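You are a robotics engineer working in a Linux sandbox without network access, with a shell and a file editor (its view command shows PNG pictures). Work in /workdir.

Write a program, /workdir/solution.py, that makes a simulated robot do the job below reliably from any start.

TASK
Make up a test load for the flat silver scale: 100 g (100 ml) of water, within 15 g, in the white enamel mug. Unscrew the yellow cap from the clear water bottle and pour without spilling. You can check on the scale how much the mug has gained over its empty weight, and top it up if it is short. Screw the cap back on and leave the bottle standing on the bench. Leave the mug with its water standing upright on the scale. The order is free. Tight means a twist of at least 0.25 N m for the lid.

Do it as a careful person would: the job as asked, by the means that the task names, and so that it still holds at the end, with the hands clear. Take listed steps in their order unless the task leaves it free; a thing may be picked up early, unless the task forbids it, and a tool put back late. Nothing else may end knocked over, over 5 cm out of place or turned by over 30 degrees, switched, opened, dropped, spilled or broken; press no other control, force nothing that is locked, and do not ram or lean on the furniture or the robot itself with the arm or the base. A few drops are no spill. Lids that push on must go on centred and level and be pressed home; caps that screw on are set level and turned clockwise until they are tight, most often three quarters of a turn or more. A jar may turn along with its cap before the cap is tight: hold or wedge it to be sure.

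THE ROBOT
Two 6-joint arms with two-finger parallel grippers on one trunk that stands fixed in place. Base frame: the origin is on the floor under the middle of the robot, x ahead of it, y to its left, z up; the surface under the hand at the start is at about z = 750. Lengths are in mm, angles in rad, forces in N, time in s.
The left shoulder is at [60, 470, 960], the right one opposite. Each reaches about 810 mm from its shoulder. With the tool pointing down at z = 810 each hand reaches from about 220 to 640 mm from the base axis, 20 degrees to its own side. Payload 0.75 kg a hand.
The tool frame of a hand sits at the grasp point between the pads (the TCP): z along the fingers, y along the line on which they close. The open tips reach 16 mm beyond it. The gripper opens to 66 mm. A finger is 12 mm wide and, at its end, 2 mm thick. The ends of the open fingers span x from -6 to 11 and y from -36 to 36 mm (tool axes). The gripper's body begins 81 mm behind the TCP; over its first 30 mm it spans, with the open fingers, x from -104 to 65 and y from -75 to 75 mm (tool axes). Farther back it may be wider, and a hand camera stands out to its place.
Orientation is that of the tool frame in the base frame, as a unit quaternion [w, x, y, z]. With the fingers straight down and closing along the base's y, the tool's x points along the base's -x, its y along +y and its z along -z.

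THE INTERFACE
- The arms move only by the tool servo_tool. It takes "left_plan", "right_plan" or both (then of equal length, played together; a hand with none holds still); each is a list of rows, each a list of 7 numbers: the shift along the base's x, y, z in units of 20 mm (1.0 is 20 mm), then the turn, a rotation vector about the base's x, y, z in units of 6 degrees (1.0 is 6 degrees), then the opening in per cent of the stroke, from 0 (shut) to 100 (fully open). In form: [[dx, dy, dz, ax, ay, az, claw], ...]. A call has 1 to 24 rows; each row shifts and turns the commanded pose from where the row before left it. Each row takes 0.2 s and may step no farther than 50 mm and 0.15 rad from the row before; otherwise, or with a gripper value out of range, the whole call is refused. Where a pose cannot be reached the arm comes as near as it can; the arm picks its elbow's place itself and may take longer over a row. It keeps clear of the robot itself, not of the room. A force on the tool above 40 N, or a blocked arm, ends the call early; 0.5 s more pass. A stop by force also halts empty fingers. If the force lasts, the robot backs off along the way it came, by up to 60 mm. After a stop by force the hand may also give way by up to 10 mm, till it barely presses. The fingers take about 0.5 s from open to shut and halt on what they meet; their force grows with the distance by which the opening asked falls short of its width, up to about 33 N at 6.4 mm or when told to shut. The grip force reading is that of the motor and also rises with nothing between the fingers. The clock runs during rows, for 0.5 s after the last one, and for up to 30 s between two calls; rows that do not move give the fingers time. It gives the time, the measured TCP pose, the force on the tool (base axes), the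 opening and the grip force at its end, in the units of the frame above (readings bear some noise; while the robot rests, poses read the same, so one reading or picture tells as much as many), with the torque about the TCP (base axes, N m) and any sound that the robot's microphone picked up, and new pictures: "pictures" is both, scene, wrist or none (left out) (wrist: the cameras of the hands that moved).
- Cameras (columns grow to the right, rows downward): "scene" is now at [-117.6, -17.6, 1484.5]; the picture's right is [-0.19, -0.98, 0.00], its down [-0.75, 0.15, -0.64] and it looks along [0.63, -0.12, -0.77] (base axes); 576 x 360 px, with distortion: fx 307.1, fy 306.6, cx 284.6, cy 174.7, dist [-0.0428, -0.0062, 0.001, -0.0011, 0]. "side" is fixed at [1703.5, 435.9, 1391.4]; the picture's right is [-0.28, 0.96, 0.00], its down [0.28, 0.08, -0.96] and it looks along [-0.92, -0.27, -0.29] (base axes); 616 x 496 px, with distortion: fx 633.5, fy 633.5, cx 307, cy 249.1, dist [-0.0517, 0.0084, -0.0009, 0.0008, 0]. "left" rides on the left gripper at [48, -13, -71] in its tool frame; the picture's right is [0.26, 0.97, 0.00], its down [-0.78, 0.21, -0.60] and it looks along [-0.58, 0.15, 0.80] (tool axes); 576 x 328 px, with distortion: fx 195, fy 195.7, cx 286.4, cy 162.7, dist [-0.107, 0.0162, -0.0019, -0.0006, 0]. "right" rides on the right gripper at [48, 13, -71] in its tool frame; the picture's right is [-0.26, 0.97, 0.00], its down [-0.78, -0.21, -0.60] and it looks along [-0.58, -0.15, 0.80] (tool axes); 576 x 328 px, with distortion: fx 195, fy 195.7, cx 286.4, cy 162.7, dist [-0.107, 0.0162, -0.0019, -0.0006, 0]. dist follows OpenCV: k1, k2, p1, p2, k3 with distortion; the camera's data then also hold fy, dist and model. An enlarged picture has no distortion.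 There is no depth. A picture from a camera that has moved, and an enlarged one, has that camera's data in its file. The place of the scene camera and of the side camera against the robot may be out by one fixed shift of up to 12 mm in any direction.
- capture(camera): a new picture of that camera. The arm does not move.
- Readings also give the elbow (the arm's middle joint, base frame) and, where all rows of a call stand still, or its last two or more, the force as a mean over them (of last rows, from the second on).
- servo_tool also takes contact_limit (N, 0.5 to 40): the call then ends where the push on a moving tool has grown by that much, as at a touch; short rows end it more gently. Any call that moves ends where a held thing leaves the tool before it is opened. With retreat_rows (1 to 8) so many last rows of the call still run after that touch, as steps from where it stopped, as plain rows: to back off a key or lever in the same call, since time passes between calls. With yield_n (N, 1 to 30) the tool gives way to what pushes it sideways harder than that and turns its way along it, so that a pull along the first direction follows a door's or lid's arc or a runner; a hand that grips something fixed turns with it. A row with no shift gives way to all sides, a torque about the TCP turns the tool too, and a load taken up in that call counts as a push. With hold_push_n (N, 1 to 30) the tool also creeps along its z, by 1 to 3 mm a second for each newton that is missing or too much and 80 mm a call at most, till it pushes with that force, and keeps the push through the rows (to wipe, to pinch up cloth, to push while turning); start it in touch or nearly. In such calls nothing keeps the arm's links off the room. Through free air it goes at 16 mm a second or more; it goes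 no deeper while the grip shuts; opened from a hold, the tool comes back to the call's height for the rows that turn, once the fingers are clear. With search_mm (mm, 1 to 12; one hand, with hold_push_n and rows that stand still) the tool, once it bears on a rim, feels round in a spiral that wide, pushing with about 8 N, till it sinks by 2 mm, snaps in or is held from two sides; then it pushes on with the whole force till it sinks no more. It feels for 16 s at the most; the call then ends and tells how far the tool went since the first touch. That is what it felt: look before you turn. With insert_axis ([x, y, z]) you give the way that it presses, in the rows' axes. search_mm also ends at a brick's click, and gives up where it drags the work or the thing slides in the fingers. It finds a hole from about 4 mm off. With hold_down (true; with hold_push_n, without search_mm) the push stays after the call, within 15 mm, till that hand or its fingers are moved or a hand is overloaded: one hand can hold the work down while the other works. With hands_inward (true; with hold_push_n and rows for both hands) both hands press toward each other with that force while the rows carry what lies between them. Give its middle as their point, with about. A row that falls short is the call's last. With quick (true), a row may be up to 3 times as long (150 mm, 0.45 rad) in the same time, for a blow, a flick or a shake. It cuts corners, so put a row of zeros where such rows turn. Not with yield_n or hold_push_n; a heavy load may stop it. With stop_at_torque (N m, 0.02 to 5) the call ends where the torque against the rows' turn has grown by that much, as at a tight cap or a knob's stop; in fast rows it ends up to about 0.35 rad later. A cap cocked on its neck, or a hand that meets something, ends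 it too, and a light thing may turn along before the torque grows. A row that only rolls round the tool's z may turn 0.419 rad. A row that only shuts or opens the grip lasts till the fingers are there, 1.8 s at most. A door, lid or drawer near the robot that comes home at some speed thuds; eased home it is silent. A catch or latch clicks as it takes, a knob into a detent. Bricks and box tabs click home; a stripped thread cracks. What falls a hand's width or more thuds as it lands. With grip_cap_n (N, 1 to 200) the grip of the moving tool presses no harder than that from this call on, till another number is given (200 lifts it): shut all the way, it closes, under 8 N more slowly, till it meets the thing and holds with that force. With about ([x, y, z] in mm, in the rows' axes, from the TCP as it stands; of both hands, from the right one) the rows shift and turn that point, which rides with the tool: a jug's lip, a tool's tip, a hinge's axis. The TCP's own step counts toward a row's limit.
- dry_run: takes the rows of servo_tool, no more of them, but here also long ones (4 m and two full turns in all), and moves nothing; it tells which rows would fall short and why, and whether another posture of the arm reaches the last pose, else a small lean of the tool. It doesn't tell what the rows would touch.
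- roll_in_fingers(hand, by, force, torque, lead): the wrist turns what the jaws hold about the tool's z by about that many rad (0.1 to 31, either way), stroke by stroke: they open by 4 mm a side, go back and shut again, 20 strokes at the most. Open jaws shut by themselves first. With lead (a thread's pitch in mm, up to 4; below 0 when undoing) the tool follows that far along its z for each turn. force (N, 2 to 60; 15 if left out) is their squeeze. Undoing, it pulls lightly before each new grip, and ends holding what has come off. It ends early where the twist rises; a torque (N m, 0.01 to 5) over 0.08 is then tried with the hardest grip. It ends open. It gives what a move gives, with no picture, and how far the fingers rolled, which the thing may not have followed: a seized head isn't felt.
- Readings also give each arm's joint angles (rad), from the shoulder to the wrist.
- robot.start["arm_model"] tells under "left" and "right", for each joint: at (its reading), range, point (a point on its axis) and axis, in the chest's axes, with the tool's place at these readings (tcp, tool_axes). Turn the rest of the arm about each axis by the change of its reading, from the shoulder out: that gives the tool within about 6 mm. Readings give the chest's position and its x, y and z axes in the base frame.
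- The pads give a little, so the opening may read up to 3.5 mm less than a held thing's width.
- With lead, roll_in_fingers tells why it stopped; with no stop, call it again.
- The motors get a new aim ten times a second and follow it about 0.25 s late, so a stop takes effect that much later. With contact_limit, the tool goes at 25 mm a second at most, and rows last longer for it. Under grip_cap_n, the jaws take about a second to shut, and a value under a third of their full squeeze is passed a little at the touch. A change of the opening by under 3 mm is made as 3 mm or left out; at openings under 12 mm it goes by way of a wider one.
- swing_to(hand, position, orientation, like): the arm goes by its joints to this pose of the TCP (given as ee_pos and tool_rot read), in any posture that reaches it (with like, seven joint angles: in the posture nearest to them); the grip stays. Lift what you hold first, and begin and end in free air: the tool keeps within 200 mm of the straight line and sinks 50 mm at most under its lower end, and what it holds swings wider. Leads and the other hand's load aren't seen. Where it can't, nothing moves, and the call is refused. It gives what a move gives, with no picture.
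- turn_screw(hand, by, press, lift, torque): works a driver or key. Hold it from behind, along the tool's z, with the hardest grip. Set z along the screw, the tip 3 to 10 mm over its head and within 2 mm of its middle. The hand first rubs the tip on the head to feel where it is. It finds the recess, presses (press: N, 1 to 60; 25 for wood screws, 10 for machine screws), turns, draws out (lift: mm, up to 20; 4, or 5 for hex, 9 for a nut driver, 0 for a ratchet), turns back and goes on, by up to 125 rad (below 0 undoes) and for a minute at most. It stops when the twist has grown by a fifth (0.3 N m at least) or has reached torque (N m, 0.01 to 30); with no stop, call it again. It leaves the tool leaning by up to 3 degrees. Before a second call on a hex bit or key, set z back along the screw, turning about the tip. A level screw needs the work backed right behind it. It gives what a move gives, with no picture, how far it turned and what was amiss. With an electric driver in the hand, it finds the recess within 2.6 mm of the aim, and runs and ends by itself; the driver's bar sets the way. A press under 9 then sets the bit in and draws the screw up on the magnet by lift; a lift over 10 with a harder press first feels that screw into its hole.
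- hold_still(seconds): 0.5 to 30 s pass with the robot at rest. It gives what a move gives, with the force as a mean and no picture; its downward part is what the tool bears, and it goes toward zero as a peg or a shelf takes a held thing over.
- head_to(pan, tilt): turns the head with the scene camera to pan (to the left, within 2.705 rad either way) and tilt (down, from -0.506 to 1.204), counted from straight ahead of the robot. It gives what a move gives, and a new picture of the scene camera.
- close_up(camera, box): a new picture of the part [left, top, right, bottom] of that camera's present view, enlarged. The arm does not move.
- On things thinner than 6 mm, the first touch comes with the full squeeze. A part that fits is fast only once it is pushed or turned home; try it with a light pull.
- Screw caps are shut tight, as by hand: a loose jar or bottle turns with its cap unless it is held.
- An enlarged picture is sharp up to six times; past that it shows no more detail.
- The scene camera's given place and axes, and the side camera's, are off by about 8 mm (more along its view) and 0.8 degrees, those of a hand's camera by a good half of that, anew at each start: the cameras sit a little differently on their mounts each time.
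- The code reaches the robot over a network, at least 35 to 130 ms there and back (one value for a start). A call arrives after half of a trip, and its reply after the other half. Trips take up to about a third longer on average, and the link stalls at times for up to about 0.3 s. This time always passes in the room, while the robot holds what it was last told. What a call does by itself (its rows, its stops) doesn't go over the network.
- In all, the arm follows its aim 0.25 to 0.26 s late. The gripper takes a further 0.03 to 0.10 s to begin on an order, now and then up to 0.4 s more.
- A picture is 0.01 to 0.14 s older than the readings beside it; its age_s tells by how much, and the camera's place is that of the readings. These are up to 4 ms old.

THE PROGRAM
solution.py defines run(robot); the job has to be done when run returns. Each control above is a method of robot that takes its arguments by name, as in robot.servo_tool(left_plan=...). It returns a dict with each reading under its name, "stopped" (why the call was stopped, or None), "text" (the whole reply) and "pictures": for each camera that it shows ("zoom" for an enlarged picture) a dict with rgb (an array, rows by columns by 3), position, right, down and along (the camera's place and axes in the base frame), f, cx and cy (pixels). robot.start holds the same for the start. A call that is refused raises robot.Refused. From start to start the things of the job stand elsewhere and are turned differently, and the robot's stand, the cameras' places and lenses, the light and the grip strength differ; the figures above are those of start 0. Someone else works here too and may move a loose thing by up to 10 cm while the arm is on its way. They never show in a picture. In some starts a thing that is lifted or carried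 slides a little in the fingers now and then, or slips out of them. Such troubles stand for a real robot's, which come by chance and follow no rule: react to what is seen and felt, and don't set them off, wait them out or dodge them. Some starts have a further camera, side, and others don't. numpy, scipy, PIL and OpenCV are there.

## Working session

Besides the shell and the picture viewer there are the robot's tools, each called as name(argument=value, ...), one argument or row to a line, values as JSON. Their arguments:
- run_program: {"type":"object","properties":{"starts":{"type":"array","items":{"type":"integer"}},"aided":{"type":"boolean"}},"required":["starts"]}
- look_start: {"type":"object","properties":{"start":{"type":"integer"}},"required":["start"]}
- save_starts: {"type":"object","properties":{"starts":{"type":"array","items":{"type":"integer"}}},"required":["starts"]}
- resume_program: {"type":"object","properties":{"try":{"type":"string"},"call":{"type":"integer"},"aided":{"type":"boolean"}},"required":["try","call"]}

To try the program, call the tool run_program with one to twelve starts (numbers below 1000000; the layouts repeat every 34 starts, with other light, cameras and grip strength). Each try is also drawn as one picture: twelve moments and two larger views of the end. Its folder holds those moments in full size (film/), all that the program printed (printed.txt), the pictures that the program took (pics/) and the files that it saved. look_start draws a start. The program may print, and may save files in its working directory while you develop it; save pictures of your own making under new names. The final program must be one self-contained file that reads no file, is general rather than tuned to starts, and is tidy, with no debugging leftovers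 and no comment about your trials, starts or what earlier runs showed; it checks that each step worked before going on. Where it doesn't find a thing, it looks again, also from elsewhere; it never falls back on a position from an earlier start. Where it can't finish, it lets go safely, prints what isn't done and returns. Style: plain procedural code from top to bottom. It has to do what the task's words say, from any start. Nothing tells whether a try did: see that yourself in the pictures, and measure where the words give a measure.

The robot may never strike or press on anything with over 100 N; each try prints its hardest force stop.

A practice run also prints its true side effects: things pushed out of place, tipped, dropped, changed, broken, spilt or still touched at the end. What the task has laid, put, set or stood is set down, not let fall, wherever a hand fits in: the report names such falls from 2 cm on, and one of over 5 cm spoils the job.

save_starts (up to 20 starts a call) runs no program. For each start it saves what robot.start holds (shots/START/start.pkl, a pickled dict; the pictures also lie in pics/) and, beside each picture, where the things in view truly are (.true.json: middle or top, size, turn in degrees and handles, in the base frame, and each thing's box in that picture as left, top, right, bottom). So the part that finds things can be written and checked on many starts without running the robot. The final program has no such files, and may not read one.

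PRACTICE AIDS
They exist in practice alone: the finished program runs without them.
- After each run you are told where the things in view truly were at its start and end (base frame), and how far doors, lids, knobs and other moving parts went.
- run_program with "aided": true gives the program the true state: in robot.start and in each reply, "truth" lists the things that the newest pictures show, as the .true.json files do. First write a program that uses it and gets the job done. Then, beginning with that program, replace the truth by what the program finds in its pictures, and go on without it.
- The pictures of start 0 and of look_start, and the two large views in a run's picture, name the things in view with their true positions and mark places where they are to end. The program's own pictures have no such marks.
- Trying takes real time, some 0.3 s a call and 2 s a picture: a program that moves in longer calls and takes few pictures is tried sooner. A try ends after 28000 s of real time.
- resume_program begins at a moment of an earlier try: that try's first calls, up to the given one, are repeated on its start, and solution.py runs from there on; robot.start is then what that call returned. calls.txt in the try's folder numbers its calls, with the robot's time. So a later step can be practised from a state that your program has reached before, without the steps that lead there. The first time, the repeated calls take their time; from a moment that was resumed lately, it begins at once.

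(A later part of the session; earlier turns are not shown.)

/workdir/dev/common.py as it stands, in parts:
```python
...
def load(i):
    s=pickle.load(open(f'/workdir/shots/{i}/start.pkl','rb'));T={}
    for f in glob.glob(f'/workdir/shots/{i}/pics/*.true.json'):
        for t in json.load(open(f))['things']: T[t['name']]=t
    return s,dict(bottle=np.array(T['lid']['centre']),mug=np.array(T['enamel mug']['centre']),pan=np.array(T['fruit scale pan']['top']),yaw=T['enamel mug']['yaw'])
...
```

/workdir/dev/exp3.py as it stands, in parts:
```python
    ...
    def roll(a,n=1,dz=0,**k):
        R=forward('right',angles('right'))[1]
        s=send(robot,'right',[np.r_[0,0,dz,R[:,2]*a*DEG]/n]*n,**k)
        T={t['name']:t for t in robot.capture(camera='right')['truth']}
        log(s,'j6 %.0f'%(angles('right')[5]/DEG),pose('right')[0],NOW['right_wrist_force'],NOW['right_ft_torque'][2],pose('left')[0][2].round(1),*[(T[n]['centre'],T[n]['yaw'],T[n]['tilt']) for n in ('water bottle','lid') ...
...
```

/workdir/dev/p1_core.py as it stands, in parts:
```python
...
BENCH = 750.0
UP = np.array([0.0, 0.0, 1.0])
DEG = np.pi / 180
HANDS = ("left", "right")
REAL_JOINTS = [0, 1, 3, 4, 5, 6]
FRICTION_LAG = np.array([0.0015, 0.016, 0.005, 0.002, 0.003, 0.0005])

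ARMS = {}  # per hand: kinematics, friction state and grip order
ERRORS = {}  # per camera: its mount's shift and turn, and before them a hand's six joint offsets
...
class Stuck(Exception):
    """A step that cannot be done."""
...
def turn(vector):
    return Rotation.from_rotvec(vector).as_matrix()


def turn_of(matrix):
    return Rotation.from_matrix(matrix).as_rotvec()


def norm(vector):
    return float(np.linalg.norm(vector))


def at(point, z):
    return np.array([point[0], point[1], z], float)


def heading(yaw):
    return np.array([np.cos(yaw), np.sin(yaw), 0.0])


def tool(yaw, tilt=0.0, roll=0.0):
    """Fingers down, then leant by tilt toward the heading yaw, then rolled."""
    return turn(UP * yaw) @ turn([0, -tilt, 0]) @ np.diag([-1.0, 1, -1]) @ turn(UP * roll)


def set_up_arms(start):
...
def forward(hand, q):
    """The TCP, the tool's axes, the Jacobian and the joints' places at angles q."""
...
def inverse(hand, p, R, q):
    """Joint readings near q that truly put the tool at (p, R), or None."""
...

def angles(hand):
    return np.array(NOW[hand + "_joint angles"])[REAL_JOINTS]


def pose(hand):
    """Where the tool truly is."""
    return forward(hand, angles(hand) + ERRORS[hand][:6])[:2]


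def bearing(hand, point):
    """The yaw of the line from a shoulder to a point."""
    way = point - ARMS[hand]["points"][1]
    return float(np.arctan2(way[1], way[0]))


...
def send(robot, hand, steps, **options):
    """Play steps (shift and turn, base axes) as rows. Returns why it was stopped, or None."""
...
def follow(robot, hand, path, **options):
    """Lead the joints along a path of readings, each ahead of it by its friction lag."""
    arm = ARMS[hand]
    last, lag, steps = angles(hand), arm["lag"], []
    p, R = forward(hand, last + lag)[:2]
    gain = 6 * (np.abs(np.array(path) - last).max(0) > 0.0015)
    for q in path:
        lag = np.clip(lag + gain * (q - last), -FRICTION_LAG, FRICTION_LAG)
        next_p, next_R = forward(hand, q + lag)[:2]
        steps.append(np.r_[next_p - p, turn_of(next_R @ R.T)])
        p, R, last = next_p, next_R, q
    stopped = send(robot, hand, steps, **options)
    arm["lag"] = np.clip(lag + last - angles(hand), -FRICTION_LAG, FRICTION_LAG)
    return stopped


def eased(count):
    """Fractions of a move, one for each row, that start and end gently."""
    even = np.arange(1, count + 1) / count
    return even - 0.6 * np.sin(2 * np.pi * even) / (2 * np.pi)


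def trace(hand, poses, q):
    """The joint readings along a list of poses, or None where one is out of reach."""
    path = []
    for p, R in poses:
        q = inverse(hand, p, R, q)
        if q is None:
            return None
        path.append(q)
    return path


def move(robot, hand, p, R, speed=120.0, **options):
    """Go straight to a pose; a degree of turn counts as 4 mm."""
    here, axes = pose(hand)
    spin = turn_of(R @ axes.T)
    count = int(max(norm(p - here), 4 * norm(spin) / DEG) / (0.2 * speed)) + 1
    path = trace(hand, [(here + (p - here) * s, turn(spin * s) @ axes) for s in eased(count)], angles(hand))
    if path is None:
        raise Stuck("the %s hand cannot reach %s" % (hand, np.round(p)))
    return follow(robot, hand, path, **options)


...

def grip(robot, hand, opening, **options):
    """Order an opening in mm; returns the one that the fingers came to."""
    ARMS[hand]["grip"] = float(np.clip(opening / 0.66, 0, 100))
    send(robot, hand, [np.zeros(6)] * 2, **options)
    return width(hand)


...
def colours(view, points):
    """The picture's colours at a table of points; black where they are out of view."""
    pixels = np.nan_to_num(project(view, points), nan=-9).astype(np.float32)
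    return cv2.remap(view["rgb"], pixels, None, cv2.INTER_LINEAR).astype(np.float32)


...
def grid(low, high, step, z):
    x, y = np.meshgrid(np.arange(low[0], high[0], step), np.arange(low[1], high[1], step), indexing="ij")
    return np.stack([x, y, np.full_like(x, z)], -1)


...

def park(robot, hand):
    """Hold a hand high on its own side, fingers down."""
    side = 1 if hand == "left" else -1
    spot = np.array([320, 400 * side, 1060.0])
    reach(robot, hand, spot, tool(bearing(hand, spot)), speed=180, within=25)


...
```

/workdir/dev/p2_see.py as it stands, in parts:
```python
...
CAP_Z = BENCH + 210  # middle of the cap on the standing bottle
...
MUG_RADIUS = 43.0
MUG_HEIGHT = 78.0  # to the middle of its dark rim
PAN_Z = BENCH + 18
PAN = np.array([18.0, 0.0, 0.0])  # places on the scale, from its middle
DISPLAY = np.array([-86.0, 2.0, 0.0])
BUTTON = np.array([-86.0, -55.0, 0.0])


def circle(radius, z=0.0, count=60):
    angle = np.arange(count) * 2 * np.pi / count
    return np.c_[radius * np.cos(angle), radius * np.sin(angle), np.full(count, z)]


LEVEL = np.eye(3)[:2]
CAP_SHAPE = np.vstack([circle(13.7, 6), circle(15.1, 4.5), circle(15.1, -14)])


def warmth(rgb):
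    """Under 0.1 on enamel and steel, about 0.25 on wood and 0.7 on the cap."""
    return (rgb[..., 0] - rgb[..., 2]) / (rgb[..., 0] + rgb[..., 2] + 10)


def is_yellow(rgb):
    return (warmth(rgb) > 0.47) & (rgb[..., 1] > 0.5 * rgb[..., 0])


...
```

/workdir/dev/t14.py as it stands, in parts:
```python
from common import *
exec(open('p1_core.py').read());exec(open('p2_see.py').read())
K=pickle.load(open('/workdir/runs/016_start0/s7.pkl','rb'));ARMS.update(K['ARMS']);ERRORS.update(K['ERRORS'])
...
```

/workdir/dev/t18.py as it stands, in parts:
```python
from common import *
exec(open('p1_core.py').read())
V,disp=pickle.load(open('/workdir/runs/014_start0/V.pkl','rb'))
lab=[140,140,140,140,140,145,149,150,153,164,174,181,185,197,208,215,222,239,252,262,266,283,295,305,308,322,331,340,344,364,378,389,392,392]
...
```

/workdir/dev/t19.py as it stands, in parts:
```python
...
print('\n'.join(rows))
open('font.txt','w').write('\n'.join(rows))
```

```bash
cd /workdir/dev; python3 - <<'EOF'
font=open('font.txt').read()
s=open('p2_see.py').read()
s=s.replace('''BUTTON = np.array([-86.0, -55.0, 0.0])
''','''BUTTON = np.array([-86.0, -55.0, 0.0])
FONT = """
'''+font+'''
"""  # the display's signs, 1 mm to a character
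''')
s=s.replace('''CAP_SHAPE = np.vstack([circle(13.7, 6), circle(15.1, 4.5), circle(15.1, -14)])
''','''LOOSE_CAP = np.vstack([circle(13.7, 6), circle(15.1, 4.5), circle(15.1, -7)])
CAP_SHAPE = np.vstack([LOOSE_CAP, circle(15.1, -14)])  # with the ring under it
''')
s+='''

def is_wood(rgb):
    return (warmth(rgb) > 0.14) & ~is_yellow(rgb)


def read_display(view, scale, yaw):
    """The grams that the scale shows in a view, or None."""
    if view is None:
        return None
    cells = grid((-36, -64), (36, 64), 0.5, 0)[::-1, ::-1] + DISPLAY
    grey = cv2.GaussianBlur(colours(view, scale + cells @ turn(UP * yaw).T).mean(2), (0, 0), 0.8) + 1
    ink = 1 - grey / cv2.morphologyEx(grey, cv2.MORPH_CLOSE, np.ones((15, 15)))
    font = np.array([[".+#".index(mark) for mark in row] for row in FONT.split()], np.float32)
    fits = [cv2.matchTemplate(ink, sign, cv2.TM_CCOEFF_NORMED)
            for sign in np.hsplit(cv2.resize(font, None, fx=2, fy=2), 11)]
    digits = np.array([cv2.dilate(fit, np.ones((7, 5))) for fit in fits[:10]])
    places = [np.roll(digits, shift, axis=2) for shift in (31, 53, 76)]
    row, column = np.unravel_index((2 * fits[10] + places[0].max(0)).argmax(), fits[10].shape)
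    text = ""
    for place in places:
        second, best = np.sort(place[:, row, column])[-2:]
        if best < 0.55:
            break
        if best < 0.75 or best - second < 0.03:
            return None
        text = str(place[:, row, column].argmax()) + text
    return int(text) if text and fits[10][row, column] > 0.7 else None
'''
open('p2_see.py','w').write(s)
EOF
cat > t20.py <<'EOF'
from common import *
import time
exec(open('p1_core.py').read());exec(open('p2_see.py').read().replace('        if best < 0.55:','        D.append((best,best-second,fits[10][row,column]))\n        if best < 0.55:'))
V,disp=pickle.load(open('/workdir/runs/014_start0/V.pkl','rb'))
lab=[140,140,140,140,140,145,149,150,153,164,174,181,185,197,208,215,222,239,252,262,266,283,295,305,308,322,331,340,344,364,378,389,392,392]
np.set_printoptions(precision=2)
for yaw in (0,3,-2):
 for blur in (0,3,5):
  D=[];t=time.time()
  r=[read_display(dict(v,rgb=cv2.GaussianBlur(v['rgb'],(0,0),blur) if blur else v['rgb']),at(disp,768)-DISPLAY+[5,-7,0],yaw*DEG) for t_,c,v in V]
  print(yaw,blur,[(a,b) for a,b in zip(r,lab) if a!=b],np.min(D,0),(time.time()-t)/34)
EOF
python3 t20.py
```

```text
0 0 [(None, 145), (None, 185)] [0.72 0.05 0.87] 0.02122622377732221
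0 3 [(None, 185)] [0.74 0.04 0.87] 0.02751624584197998
0 5 [(None, 140), (None, 140), (None, 140), (None, 140), (None, 140), (None, 145), (None, 149), (None, 150), (None, 153), (None, 164), (None, 174), (None, 181), (None, 185), (None, 197), (None, 208), (None, 239), (None, 252), (None, 262), (None, 266), (None, 283), (None, 295), (None, 305), (None, 308), (None, 322), (None, 331), (None, 340), (None, 344), (None, 364), (None, 378), (None, 389), (None, 392), (None, 392)] [0.44 0.01 0.74] 0.037966342533335966
3 0 [] [0.77 0.05 0.9 ] 0.02797837818370146
3 3 [] [0.77 0.06 0.88] 0.02864259832045611
3 5 [(None, 140), (None, 140), (None, 140), (None, 140), (None, 140), (None, 145), (None, 149), (None, 150), (None, 153), (None, 164), (None, 174), (None, 181), (None, 185), (None, 197), (None, 208), (None, 215), (None, 222), (None, 239), (None, 252), (None, 262), (None, 266), (None, 283), (None, 295), (None, 305), (None, 308), (None, 322), (None, 331), (None, 340), (None, 344), (None, 364), (None, 378), (None, 389), (None, 392), (None, 392)] [0.3  0.   0.75] 0.044769511503331805
-2 0 [(None, 140), (None, 262), (None, 283), (None, 295), (None, 308), (None, 392)] [0.69 0.03 0.87] 0.03264018367318546
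-2 3 [(None, 153), (None, 283), (None, 340), (None, 364), (None, 378), (None, 392), (None, 392)] [0.71 0.03 0.86] 0.03270356094135957
-2 5 [(None, 140), (None, 140), (None, 140), (None, 140), (None, 140), (None, 145), (None, 149), (None, 150), (None, 153), (None, 164), (None, 174), (None, 181), (None, 185), (None, 197), (None, 208), (None, 215), (None, 222), (None, 239), (None, 252), (None, 262), (None, 266), (None, 283), (None, 295), (None, 305), (None, 308), (None, 322), (None, 331), (None, 340), (None, 344), (None, 364), (None, 378), (None, 389), (None, 392), (None, 392)] [0.57 0.   0.74] 0.043091170928057504
```

```bash
cd /workdir/dev; python3 - <<'EOF'
s=open('p2_see.py').read()
s=s.replace('''    grey = cv2.GaussianBlur(colours(view, scale + cells @ turn(UP * yaw).T).mean(2), (0, 0), 0.8) + 1
    ink = 1 - grey / cv2.morphologyEx(grey, cv2.MORPH_CLOSE, np.ones((15, 15)))
''','''    ink = -cv2.GaussianBlur(colours(view, scale + cells @ turn(UP * yaw).T).mean(2), (0, 0), 0.8)
''').replace("(31, 53, 76)","(34, 57, 79)").replace("np.hsplit(cv2.resize(font, None, fx=2, fy=2), 11)","np.hsplit(cv2.GaussianBlur(cv2.resize(font, None, fx=2, fy=2), (0, 0), 0.8), 11)")
open('p2_see.py','w').write(s)
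EOF
python3 t20.py | cut -c1-200
```

```text
0 0 [] [0.94 0.09 0.93] 0.028467374689438763
0 3 [] [0.88 0.03 0.92] 0.03731163109050078
0 5 [(None, 140), (None, 140), (None, 140), (None, 140), (None, 140), (None, 145), (None, 149), (None, 150), (None, 153), (None, 164), (None, 181), (None, 185), (None, 197), (None, 208), (None, 239), 
3 0 [] [0.94 0.1  0.94] 0.027291038457085106
3 3 [] [0.88 0.05 0.93] 0.02809624812182258
3 5 [(None, 140), (None, 140), (None, 140), (None, 140), (None, 140), (None, 145), (None, 149), (None, 150), (None, 153), (None, 164), (None, 181), (None, 185), (None, 197), (None, 208), (None, 239), 
-2 0 [] [0.85 0.08 0.93] 0.029058246051563937
-2 3 [] [0.83 0.03 0.92] 0.03165797626270967
-2 5 [(None, 140), (None, 140), (None, 140), (None, 140), (None, 140), (None, 145), (None, 149), (None, 150), (None, 153), (None, 164), (None, 174), (None, 181), (None, 185), (None, 197), (None, 208),
```

```bash
cd /workdir/dev; python3 - <<'EOF'
s=open('p1_core.py').read()
s=s.replace('''FRICTION_LAG =''','''WRIST = 200.0  # from the TCP back to the middle of the wrist
FRICTION_LAG =''')
s=s.replace('''def angles(hand):''','''def posture(hand, p, R):
    """Joint readings for a pose, with the elbow up and the forearm rolled least, or None."""
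    arm = ARMS[hand]
    way = p - WRIST * R[:, 2] - arm["points"][1]
    if norm(way) > 600:
        return None
    half_bend = np.arccos(norm(way) / 606)
    q = np.array([np.arctan2(way[1], way[0]) * arm["axes"][0, 2],
                  79 * DEG - np.arcsin(way[2] / norm(way)) - half_bend, 11 * DEG + 2 * half_bend, 0, 0, 0])
    _, axes, jacobian, _ = forward(hand, q)
    M = axes.T @ R
    roll = np.arctan(M[1, 2] / (M[0, 2] + 1e-9))
    M = turn(-UP * roll) @ M
    q[3:] = np.array([roll, np.arctan2(M[0, 2], M[2, 2]), np.arctan2(M[1, 0], M[1, 1])])
    q[3:] *= np.sign((jacobian[3:, 3:] * axes[:, [2, 1, 2]]).sum(0))
    return inverse(hand, p, R, q - ERRORS[hand][:6])


def angles(hand):''')
s=s.replace('''    arm["lag"] = np.clip(lag + last - angles(hand), -FRICTION_LAG, FRICTION_LAG)
    return stopped''','''    arm["lag"] = np.clip(lag + last - angles(hand), -FRICTION_LAG, FRICTION_LAG) * (not stopped)
    return stopped''')
a=s.index('def move(robot');b=s.index('def grip(robot')
s=s[:a]+'''def line(hand, start, end, fractions):
    """Poses on the straight line between two; the tool also turns along with the arm."""
    first, last = [turn(-UP * bearing(hand, p)) @ R for p, R in (start, end)]
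    spin = turn_of(last @ first.T)
    points = [start[0] + (end[0] - start[0]) * s for s in fractions]
    return [(p, turn(UP * bearing(hand, p)) @ turn(spin * s) @ first) for p, s in zip(points, fractions)]


def move(robot, hand, p, R, speed=120.0):
    """Go straight to a pose; a degree of turn counts as 4 mm. Returns why it was stopped, or None."""
    here, axes = pose(hand)
    count = int(max(norm(p - here), 4 * norm(turn_of(R @ axes.T)) / DEG) / (0.2 * speed)) + 1
    return follow(robot, hand, trace(hand, line(hand, (here, axes), (p, R), eased(count))))


def swing(robot, hand, q, speed=180.0):
    """Go to joint readings q, each joint turning evenly; slower after a stop."""
    for _ in range(3):
        last = angles(hand)
        count = int(max(np.abs(q - last) * [600, 600, 500, 200, 200, 120]) / (0.2 * speed)) + 1
        stopped = follow(robot, hand, [last + (q - last) * s for s in eased(count)])
        if not stopped:
            return
        speed /= 2
    raise Stuck("the %s arm was stopped: %s" % (hand, stopped))


def reach(robot, hand, p, R, speed=120.0, within=3.0):
    """Move to a pose and correct what friction and load leave over; slower after a stop."""
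    stops = 0
    for _ in range(14):
        stopped = move(robot, hand, p, R, speed / 2 ** stops)
        stops += bool(stopped)
        if stops > 2:
            raise Stuck("the %s arm was stopped: %s" % (hand, stopped))
        here, axes = pose(hand)
        miss = max(norm(p - here), 100 * norm(turn_of(R @ axes.T)))
        if miss < within:
            return
    if miss > within + 5:
        raise Stuck("the %s hand did not get to its aim" % hand)


def twist(robot, by, rate=40 * DEG, **options):
    """Roll the right hand alone, clockwise from above, and sink it by the thread's pitch."""
    axis = forward("right", angles("right"))[1][:, 2]
    count = int(abs(by) / (0.2 * rate)) + 1
    step = np.r_[-UP * PITCH / (2 * np.pi), axis] * by / count
    return send(robot, "right", [step] * count, **options)


'''+s[b:]
s=s.replace('''def trace(hand, poses, q):
    """The joint readings along a list of poses, or None where one is out of reach."""
    path = []
    for p, R in poses:
        q = inverse(hand, p, R, q)
        if q is None:
            return None
''','''def trace(hand, poses):
    """The joint readings from here along a list of poses."""
    path, q = [], angles(hand)
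    for p, R in poses:
        q = inverse(hand, p, R, q)
        if q is None:
            raise Stuck("the %s hand cannot reach %s" % (hand, np.round(p)))
''')
s=s.replace('''WRIST = 200.0''','''PITCH = 3.0  # of the cap's thread
WRIST = 200.0''')
a=s.index('def park(robot');s=s[:a].rstrip()+'\n'
open('p1_core.py','w').write(s)
EOF
cat > p3_plan.py <<'EOF'


# ------------------------------------------------------------------ planning

def block(low, high):
    sides = [np.linspace(a, b, int((b - a) / 30) + 2) for a, b in zip(low, high)]
    return np.stack(np.meshgrid(*sides), -1).reshape(-1, 3)


HAND_SHAPE = np.vstack([block((-8, -36, -45), (11, 36, 16)), block((-22, -58, -81), (22, 58, -45)),
                        block((-40, -76, -115), (40, 76, -81)), block((40, -30, -115), (66, 30, -60)),
                        block((-140, -30, -160), (-40, 30, -81)), block((-45, -45, -200), (45, 45, -115))])
GRIP_Z = BENCH + 100  # where the left hand holds the bottle
LIP = np.array([GRIP_Z - CAP_Z - 3, -11, 0])  # the bottle's lip, in that hand's axes
THINGS = {}  # cap, mug (the middle of its rim), handle, scale, scale yaw, and the views that showed them


def gap(points, skip=()):
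    """How far points lie from the known things: upright blocks with a middle, yaw, half sides, rounding and top."""
    blocks = [("robot", np.zeros(3), 0, (170, 590), 0, 835), ("room", np.zeros(3), 0, (3000, 3000), 0, BENCH),
              ("room", np.array([0, 1660, 0]), 0, (3000, 1000), 0, 3000)]
    if "cap" in THINGS:
        cap, mug = THINGS["cap"], THINGS["mug"]
        blocks += [("bottle", cap, 0, (0, 0), 33, CAP_Z - 45), ("bottle", cap, 0, (0, 0), 20, CAP_Z + 8),
                   ("scale", THINGS["scale"], THINGS["scale yaw"], (105, 80), 5, PAN_Z + 4),
                   ("mug", mug, 0, (0, 0), MUG_RADIUS + 1, mug[2] + 2),
                   ("handle", mug + heading(THINGS["handle"]) * 58, THINGS["handle"], (10, 0), 8, mug[2] - 5)]
    gaps = []
    for name, middle, yaw, half, rounding, top in blocks:
        if name not in skip:
            local = (points - middle) @ np.c_[heading(yaw), heading(yaw + 90 * DEG)]
            aside = np.linalg.norm(np.maximum(np.abs(local) - half, 0), axis=-1) - rounding
            gaps.append(np.maximum(aside, points[..., 2] - top))
    return np.min(gaps, axis=0)


def room(hand, q, skip=()):
    """How near the hand and the forearm come to the known things."""
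    p, R, _, joints = forward(hand, q + ERRORS[hand][:6])
    forearm = np.linspace(joints[2], joints[4], 8)
    return min(gap(p + HAND_SHAPE @ R.T, skip).min(), gap(forearm, skip).min() - 40)


def slack(hand, poses, skip=(), span=600):
    """The least margin in room, stretch and joint range that poses leave, in mm and 40 at most."""
    least = 40.0
    for p, R in poses:
        q = posture(hand, p, R)
        if q is None:
            return -99.0
        stretch = norm(p - WRIST * R[:, 2] - ARMS[hand]["points"][1])
        spare = np.abs(ARMS[hand]["range"] - q[:, None]).min() / DEG
        least = min(least, room(hand, q, skip), (span - stretch) / 2, (stretch - 130) / 2, 2 * spare)
    return least


def backed(pose_, by):
    """A pose drawn back along its fingers."""
    return pose_[0] - by * pose_[1][:, 2], pose_[1]


def raised(pose_, by):
    return pose_[0] + by * UP, pose_[1]


def find_handle(views):
    """The yaw at which the views show least of the bench just beside the mug."""
    ways = circle(1, count=36)
    points = THINGS["mug"] - 18 * UP + ways[:, None] * np.array([54.0, 60, 66])[:, None]
    bare, weights = np.full(36, 0.1), np.full(36, 0.2)
    for view in views:
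        sight = view["place"] - points
        rays = points + sight / sight[..., 2:] * np.arange(-55, 30, 10.0)[:, None, None, None]
        rgb = colours(view, points)
        clear = (gap(rays, ("handle",)).min(0) > 4) & (rgb.mean(2) > 45)
        weight = clear.all(1) * (sight[:, 1, 2] / np.linalg.norm(sight[:, 1], axis=1)) ** 4
        bare, weights = bare + weight * is_wood(rgb).mean(1), weights + weight
    bare /= weights
    return 10 * DEG * (np.roll(bare, 1) + 2 * bare + np.roll(bare, -1)).argmin()


def free_spots(low, high, radius, skip):
    """Places in an area where the bench lies bare for this radius round them."""
    spots = grid(low, high, 15.0, BENCH).reshape(-1, 3)
    points = spots[:, None] + np.vstack([circle(radius, count=16), circle(radius / 2, count=8)])
    bare = np.any([is_wood(colours(view, points)) for view in THINGS["views"]], axis=0)
    for place in THINGS["places seen"]:
        bare |= np.linalg.norm((points - place)[..., :2], axis=2) < 80
    return spots[(bare.mean(1) > 0.9) & (gap(spots + UP, skip + ("room",)) > radius)]


def rim_grip(hand, mug, tilt, side, offset):
    """The pose that pinches a mug's rim on one side; offset turns the hand away from its arm's line."""
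    p = mug
    for _ in range(3):
        R = tool(bearing(hand, p) + offset, tilt)
        p = mug + side * (MUG_RADIUS - 2) * R[:, 1] - UP * 14 * np.cos(tilt) ** 2
    return p, R


def plan_mug(hands, goal):
    """The best way to carry the mug's rim to a goal: its margin, the hand, and the poses to take and leave it."""
    mug, handle, best = THINGS["mug"], heading(THINGS["handle"]), (-99.0, None, None, None)
    way = gap(np.linspace(mug, goal, 20), ("mug", "handle", "scale", "room", "robot")).min() - 65
    for hand in hands:
        for tilt in np.array([0, 15, 25, 35, 45]) * DEG:
            offsets = np.arange(-90, 91, 15) * DEG if tilt == 0 else [0.0]
            for side in (1, -1):
                takes, leaves = [], []
                for offset in offsets:
                    take, leave = [rim_grip(hand, place, tilt, side, offset) for place in (mug, goal)]
                    from_handle = np.arccos(np.clip(side * take[1][:, 1] @ handle, -1, 1)) / DEG
                    for options, end, limit in ((takes, take, from_handle - 30), (leaves, leave, 99)):
                        margin = slack(hand, [end, raised(end, 55), backed(end, 85)], ("mug", "handle"))
                        options.append((min(margin, limit) - 2 * abs(offset), end))
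                first, take = max(takes, key=lambda option: option[0])
                toward_robot = [-(leave[1] @ take[1].T @ handle)[0] for _, leave in leaves]
                last, leave = leaves[np.argmax([option[0] for option in leaves] - 3 * np.array(toward_robot))]
                if min(first, last, way) - 5 * tilt > best[0]:
                    between = slack(hand, line(hand, raised(take, 45), raised(leave, 35), [0.25, 0.5, 0.75]),
                                    ("mug", "handle"))
                    margin = min(first, last, way, between) - 5 * tilt
                    best = max(best, (margin, hand, take, leave), key=lambda plan: plan[0])
    return best


def plan_relay():
    """How the right hand brings the mug within the left one's reach."""
    spots = free_spots((340, -160), (540, 100), 80, ("mug", "handle"))
    if not len(spots):
        return -99.0, None, None, None
    far = np.max([np.linalg.norm(spots - ARMS[hand]["points"][1], axis=1) for hand in HANDS], axis=0)
    crowded = np.maximum(160 - gap(spots + 100 * UP, ("mug", "handle", "scale", "room", "robot")), 0)
    return plan_mug(["right"], spots[(far + crowded).argmin()] + MUG_HEIGHT * UP)


def cap_grip(cap, tilt=0.0, roll=0.0):
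    return cap + 4 * UP, tool(bearing("right", cap), tilt, roll)


def plan_bottle(goal):
    """The best way to carry the bottle by its cap to a goal: its margin and the hand's tilt."""
    options = []
    for tilt in np.array([0, 15, 30, 45, 55, 70]) * DEG:
        ends = [cap_grip(place, tilt) for place in (THINGS["cap"], goal)]
        poses = [raised(end, 30) for end in ends] + [backed(end, 60) for end in ends]
        options.append((slack("right", poses, ("bottle",), span=590) - 5 * tilt, tilt))
    return max(options)


def side_grip(cap, offset):
    """The pose in which the left hand holds the standing bottle."""
    return at(cap, GRIP_Z), tool(bearing("left", cap) + offset, 90 * DEG)


def side_slack(cap):
    """The margin with which both hands can work on a bottle at this place, and the left one's offset."""
    above = slack("right", [raised(cap_grip(cap), 50)], ("bottle",), span=610)
    options = []
    for offset in np.array([0, -12, 12, 24]) * DEG:
        hold = side_grip(cap, offset)
        beside = slack("left", [hold, backed(hold, 70)], ("bottle", "scale", "room"), span=500)
        options.append((min(above, beside) - 10 * abs(offset), offset))
    return max(options)


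def plan_stand():
    """Where the bottle should stand for both hands to work on it."""
    cap = THINGS["cap"]
    options = [(side_slack(cap)[0] + 8, cap)]
    for spot in free_spots((320, -150), (430, 30), 50, ("bottle",)):
        if norm(spot - ARMS["left"]["points"][1]) < 710 and norm(spot - ARMS["right"]["points"][1]) < 580:
            way = gap(np.linspace(at(cap, BENCH + 15), spot + 15 * UP, 20), ("bottle", "room")).min() - 20
            options.append((min(side_slack(at(spot, CAP_Z))[0], way) - norm(spot - cap) / 100, at(spot, CAP_Z)))
    margin, stand = max(options, key=lambda option: option[0])
    if margin < 5:
        raise Stuck("there is no free place where both hands can work on the bottle")
    return stand


def pouring(yaw, tip):
    """The left hand's pose with the bottle's lip over the mug, tipped by so many degrees."""
    R = tool(yaw, 90 * DEG, tip * DEG)
    back = np.interp(tip, [0, 35, 90], [100, 20, 15])
    height = np.interp(tip, [0, 35, 45, 60, 90], [245, 135, 110, 65, 35])
    return THINGS["mug"] + heading(yaw + 90 * DEG) * back + UP * height - R @ LIP, R


def plan_pour():
    """The left hand's yaw for pouring; the bottle lies on the far side, clear of the display."""
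    options = []
    for yaw in np.arange(-85, 31, 5) * DEG:
        poses = [pouring(yaw, tip) for tip in (0, 45, 70, 98)]
        foot = gap(np.array([p + R[:, 0] * (GRIP_Z - BENCH) for p, R in poses]), ("bottle",)).min() - 10
        offset = yaw - bearing("left", poses[2][0])
        options.append((min(slack("left", poses, ("bottle",), span=500), foot) - 10 * abs(offset), yaw))
    margin, yaw = max(options)
    if margin < 0:
        raise Stuck("the left hand cannot pour over the mug")
    return yaw


def watching(point, nearer=0.0):
    """A pose from which the right hand's camera sees a point on the scale past the cap in its fingers."""
    yaw = bearing("right", display())
    shoulder = ARMS["right"]["points"][1]
    p = shoulder + heading(yaw) * (min(norm((display() - shoulder)[:2]) - 190, 590) + nearer)
    tilt = 45 * DEG
    for _ in range(3):
        sight = point - p - tool(yaw, tilt) @ [48, 0, -71]
        tilt = np.arctan2(sight @ heading(yaw), -sight[2]) - 9 * DEG
    return p, tool(yaw, tilt)


def display():
    return THINGS["scale"] + turn(UP * THINGS["scale yaw"]) @ DISPLAY


def pan():
    """Where the mug's rim belongs."""
    return THINGS["scale"] + turn(UP * THINGS["scale yaw"]) @ PAN + MUG_HEIGHT * UP
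EOF
cat > t21.py <<'EOF'
from common import *
import time,sys
for f in ('p1_core.py','p2_see.py','p3_plan.py'): exec(open(f).read())
L=pickle.load(open('layouts.pkl','rb'));s,_=load(0);set_up_arms(s)
is_wood=lambda rgb: np.ones(rgb.shape[:-1],bool)
colours=lambda v,p: p
for i in map(int,sys.argv[1:]) if len(sys.argv)>1 else range(34):
    T=L[i];y=T['yaw']*DEG;t=time.time()
    THINGS.update({'cap':at(T['bottle'],CAP_Z),'mug':at(T['mug']-16*heading(y),828),'handle':y,'scale':T['pan']-PAN,'scale yaw':0.,'views':[0],'places seen':[]})
    out=f'{i}: '
    for k in range(4):
        m,h,take,leave=plan_mug(HANDS,pan());kind='direct'
        if m<15:
            r=plan_relay();out+=f'(direct {m:.0f}) '
            if r[0]>m: m,h,take,leave=r;kind='relay'
        if m<10:
            out+=f'(best {m:.0f}) aside; ';THINGS['cap']=np.array([335,-400,CAP_Z]);continue
        Q=leave[1]@take[1].T;THINGS['mug']=leave[0]+Q@(THINGS['mug']-take[0]);THINGS['handle']+=turn_of(Q)[2]
        out+=f'{kind} {h} m{m:.0f} tilt{np.arccos(-take[1][2,2])/DEG:.0f} to {THINGS["mug"][:2].round()} hd{THINGS["handle"]/DEG:.0f}; '
        if kind=='direct': break
    try:
        st=plan_stand();m,tilt=plan_bottle(st);sm,off=side_slack(st)
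        out+=f'stand {st[:2]} {"stay" if st is THINGS["cap"] else ""} carry m{m:.0f} t{tilt/DEG:.0f} side m{sm:.0f} off{off/DEG:.0f} L{norm(at(st,960)-ARMS["left"]["points"][1]):.0f}; '
        yaw=plan_pour();out+=f'pour {yaw/DEG:.0f} m{slack("left",[pouring(yaw,t) for t in (0,45,70,98)],("bottle",),500):.0f} q{(posture("left",*pouring(yaw,85))/DEG).round()} watch m{slack("right",[watching(display()),watching(pan())],("bottle",)):.0f}'
    except Stuck as e: out+=str(e)
    print(out,f'{time.time()-t:.1f}s',flush=True)
EOF
python3 t21.py
```

```text
0: direct left m32 tilt25 to [401. 250.] hd90; stand [335. -75.]  carry m39 t15 side m31 off-12 L610; pour -15 m16 q[ 14.  31. 153.  -1. -94. -85.] watch m40 1.5s
1: direct left m40 tilt0 to [448. 205.] hd12; stand [335. -75.]  carry m39 t15 side m31 off-12 L610; pour -20 m23 q[ 17.  32. 139.  -3. -81. -85.] watch m40 1.7s
2: direct left m28 tilt45 to [498. 264.] hd76; stand [335. -75.]  carry m37 t30 side m31 off-12 L610; pour 15 m23 q[ 32.  32. 140.  48. -85. -91.] watch m40 1.4s
3: direct left m26 tilt45 to [592. 200.] hd-156; stand [335. -75.]  carry m34 t70 side m31 off-12 L610; pour -15 m23 q[ 14.  40. 111.  -1. -61. -85.] watch m40 1.5s
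4: direct right m33 tilt45 to [398.  69.] hd175; there is no free place where both hands can work on the bottle 0.9s
5: direct left m38 tilt25 to [498. 198.] hd6; stand [335. -75.]  carry m36 t30 side m31 off-12 L610; pour -20 m23 q[ 16.  34. 129.  -4. -73. -84.] watch m40 1.6s
6: direct left m22 tilt45 to [570. 250.] hd-140; stand [335. -75.]  carry m36 t45 side m31 off-12 L610; pour -10 m23 q[ 10.  37. 121.  -0. -68. -85.] watch m40 1.4s
7: direct left m39 tilt0 to [356. 250.] hd-46; stand [320. -75.]  carry m39 t15 side m30 off-12 L604; pour -35 m23 q[ -0.  31. 149. -35. -90. -85.] watch m40 1.8s
8: direct left m37 tilt35 to [448. 256.] hd-142; stand [335. -75.]  carry m39 t15 side m31 off-12 L610; pour -10 m23 q[ 14.  31. 146.   4. -87. -85.] watch m40 1.7s
9: direct right m19 tilt45 to [448. 103.] hd174; stand [ 320. -105.]  carry m39 t15 side m21 off-12 L631; pour -35 m23 q[ 26.  36. 123.  -9. -69. -82.] watch m40 1.8s
10: (direct -31) (best -27) aside; (direct 10) relay right m36 tilt45 to [340. -70.] hd145; direct left m32 tilt45 to [498.  88.] hd167; stand [320. -75.]  carry m39 t15 side m31 off-12 L604; pour -45 m23 q[ 21.  43. 103. -28. -60. -70.] watch m40 2.5s
11: (direct -99) (best 3) aside; (direct -99) relay right m32 tilt45 to [340.   5.] hd137; direct left m39 tilt15 to [497. 200.] hd164; stand [320. -75.]  carry m39 t15 side m31 off-12 L604; pour -45 m23 q[  6.  41. 110. -43. -68. -65.] watch m40 2.6s
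12: direct left m37 tilt35 to [448. 125.] hd-78; stand [335. -75.]  carry m39 t15 side m31 off-12 L610; pour -30 m23 q[ 26.  35. 128.  -5. -73. -84.] watch m40 1.5s
13: direct left m39 tilt15 to [330. 250.] hd71; stand [ 320. -105.]  carry m39 t15 side m22 off-12 L631; pour -35 m16 q[ -0.  31. 154. -35. -94. -88.] watch m40 1.7s
14: direct left m37 tilt35 to [398.  71.] hd161; stand [ 335. -135.]  carry m40 t0 side m11 off0 L665; pour -50 m23 q[ 28.  37. 119. -24. -68. -76.] watch m40 1.3s
15: direct left m19 tilt15 to [396. 250.] hd23; stand [318. -37.] stay carry m39 t15 side m21 off-12 L569; pour -25 m23 q[  5.  31. 148. -20. -89. -85.] watch m40 1.5s
16: direct right m24 tilt35 to [448.  56.] hd-146; stand [ 350. -120.]  carry m39 t15 side m14 off0 L657; pour -35 m23 q[ 33.  38. 118.  -2. -66. -84.] watch m40 1.0s
17: (direct -99) (best 4) aside; (direct -99) relay right m23 tilt45 to [340.   5.] hd-7; direct left m39 tilt15 to [531. 200.] hd22; stand [320. -75.]  carry m39 t15 side m31 off-12 L604; pour -15 m23 q[ 17.  36. 125.   2. -70. -86.] watch m40 2.6s
18: direct left m40 tilt0 to [346. 300.] hd-28; stand [335. -75.]  carry m39 t15 side m31 off-12 L610; pour -35 m23 q[-14.  31. 150. -49. -90. -85.] watch m40 1.7s
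19: direct left m36 tilt45 to [448. 147.] hd-2; stand [335. -75.]  carry m39 t15 side m31 off-12 L610; pour -25 m23 q[ 25.  33. 132.   0. -76. -85.] watch m40 1.5s
20: direct left m36 tilt45 to [576. 250.] hd-44; stand [335. -75.]  carry m37 t30 side m31 off-12 L610; pour -10 m23 q[ 10.  37. 120.  -0. -67. -85.] watch m40 1.4s
21: (direct 12) relay right m18 tilt25 to [340. -85.] hd166; direct left m37 tilt35 to [448.  86.] hd185; stand [ 365. -105.]  carry m39 t15 side m17 off0 L651; pour -30 m23 q[ 32.  36. 124.   2. -70. -86.] watch m40 2.0s
22: direct left m37 tilt25 to [577. 300.] hd-24; stand [335. -75.]  carry m35 t55 side m31 off-12 L610; pour -5 m23 q[  4.  36. 123.  -1. -69. -85.] watch m40 1.6s
23: direct left m17 tilt45 to [448. 253.] hd157; stand [ 315. -101.] stay carry m39 t15 side m25 off-12 L625; pour -15 m17 q[ 10.  31. 144.  -5. -85. -85.] watch m40 1.6s
24: direct left m38 tilt25 to [350. 200.] hd186; stand [ 365. -105.]  carry m39 t15 side m18 off0 L651; pour -35 m23 q[ 14.  31. 149. -21. -90. -85.] watch m40 1.7s
25: direct left m36 tilt0 to [398. 229.] hd-41; stand [335. -75.]  carry m39 t15 side m31 off-12 L610; pour -20 m23 q[ 15.  31. 150.  -5. -91. -85.] watch m40 1.7s
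26: direct left m38 tilt25 to [448. 372.] hd-85; stand [320. -75.]  carry m39 t15 side m31 off-12 L604; pour -5 m23 q[-13.  31. 149. -18. -90. -85.] watch m40 1.5s
27: direct left m36 tilt45 to [498. 329.] hd-88; stand [335. -75.]  carry m39 t15 side m31 off-12 L610; pour 0 m23 q[  3.  31. 143.   3. -84. -85.] watch m40 1.6s
28: direct left m36 tilt45 to [448. 173.] hd-45; stand [335. -75.]  carry m39 t15 side m31 off-12 L610; pour -20 m23 q[ 24.  32. 137.   4. -79. -86.] watch m40 1.5s
29: direct left m37 tilt35 to [455. 200.] hd164; stand [335. -75.]  carry m39 t15 side m31 off-12 L610; pour -45 m23 q[  6.  37. 120. -41. -72. -70.] watch m40 1.7s
30: direct left m30 tilt45 to [448. 244.] hd-3; stand [335. -75.]  carry m37 t30 side m31 off-12 L610; pour -15 m23 q[ 12.  31. 144.  -3. -85. -85.] watch m40 1.5s
31: direct left m39 tilt15 to [365. 300.] hd-82; stand [320. -75.]  carry m39 t15 side m31 off-12 L604; pour -30 m23 q[-12.  31. 150. -42. -91. -86.] watch m40 1.5s
32: direct left m40 tilt0 to [448. 329.] hd-32; stand [335. -75.]  carry m36 t45 side m31 off-12 L610; pour -10 m23 q[ -6.  31. 147. -15. -88. -85.] watch m40 1.6s
33: direct left m39 tilt15 to [440. 250.] hd174; stand [320. -75.]  carry m39 t15 side m31 off-12 L604; pour -35 m23 q[ -0.  33. 132. -36. -78. -77.] watch m40 1.7s
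```

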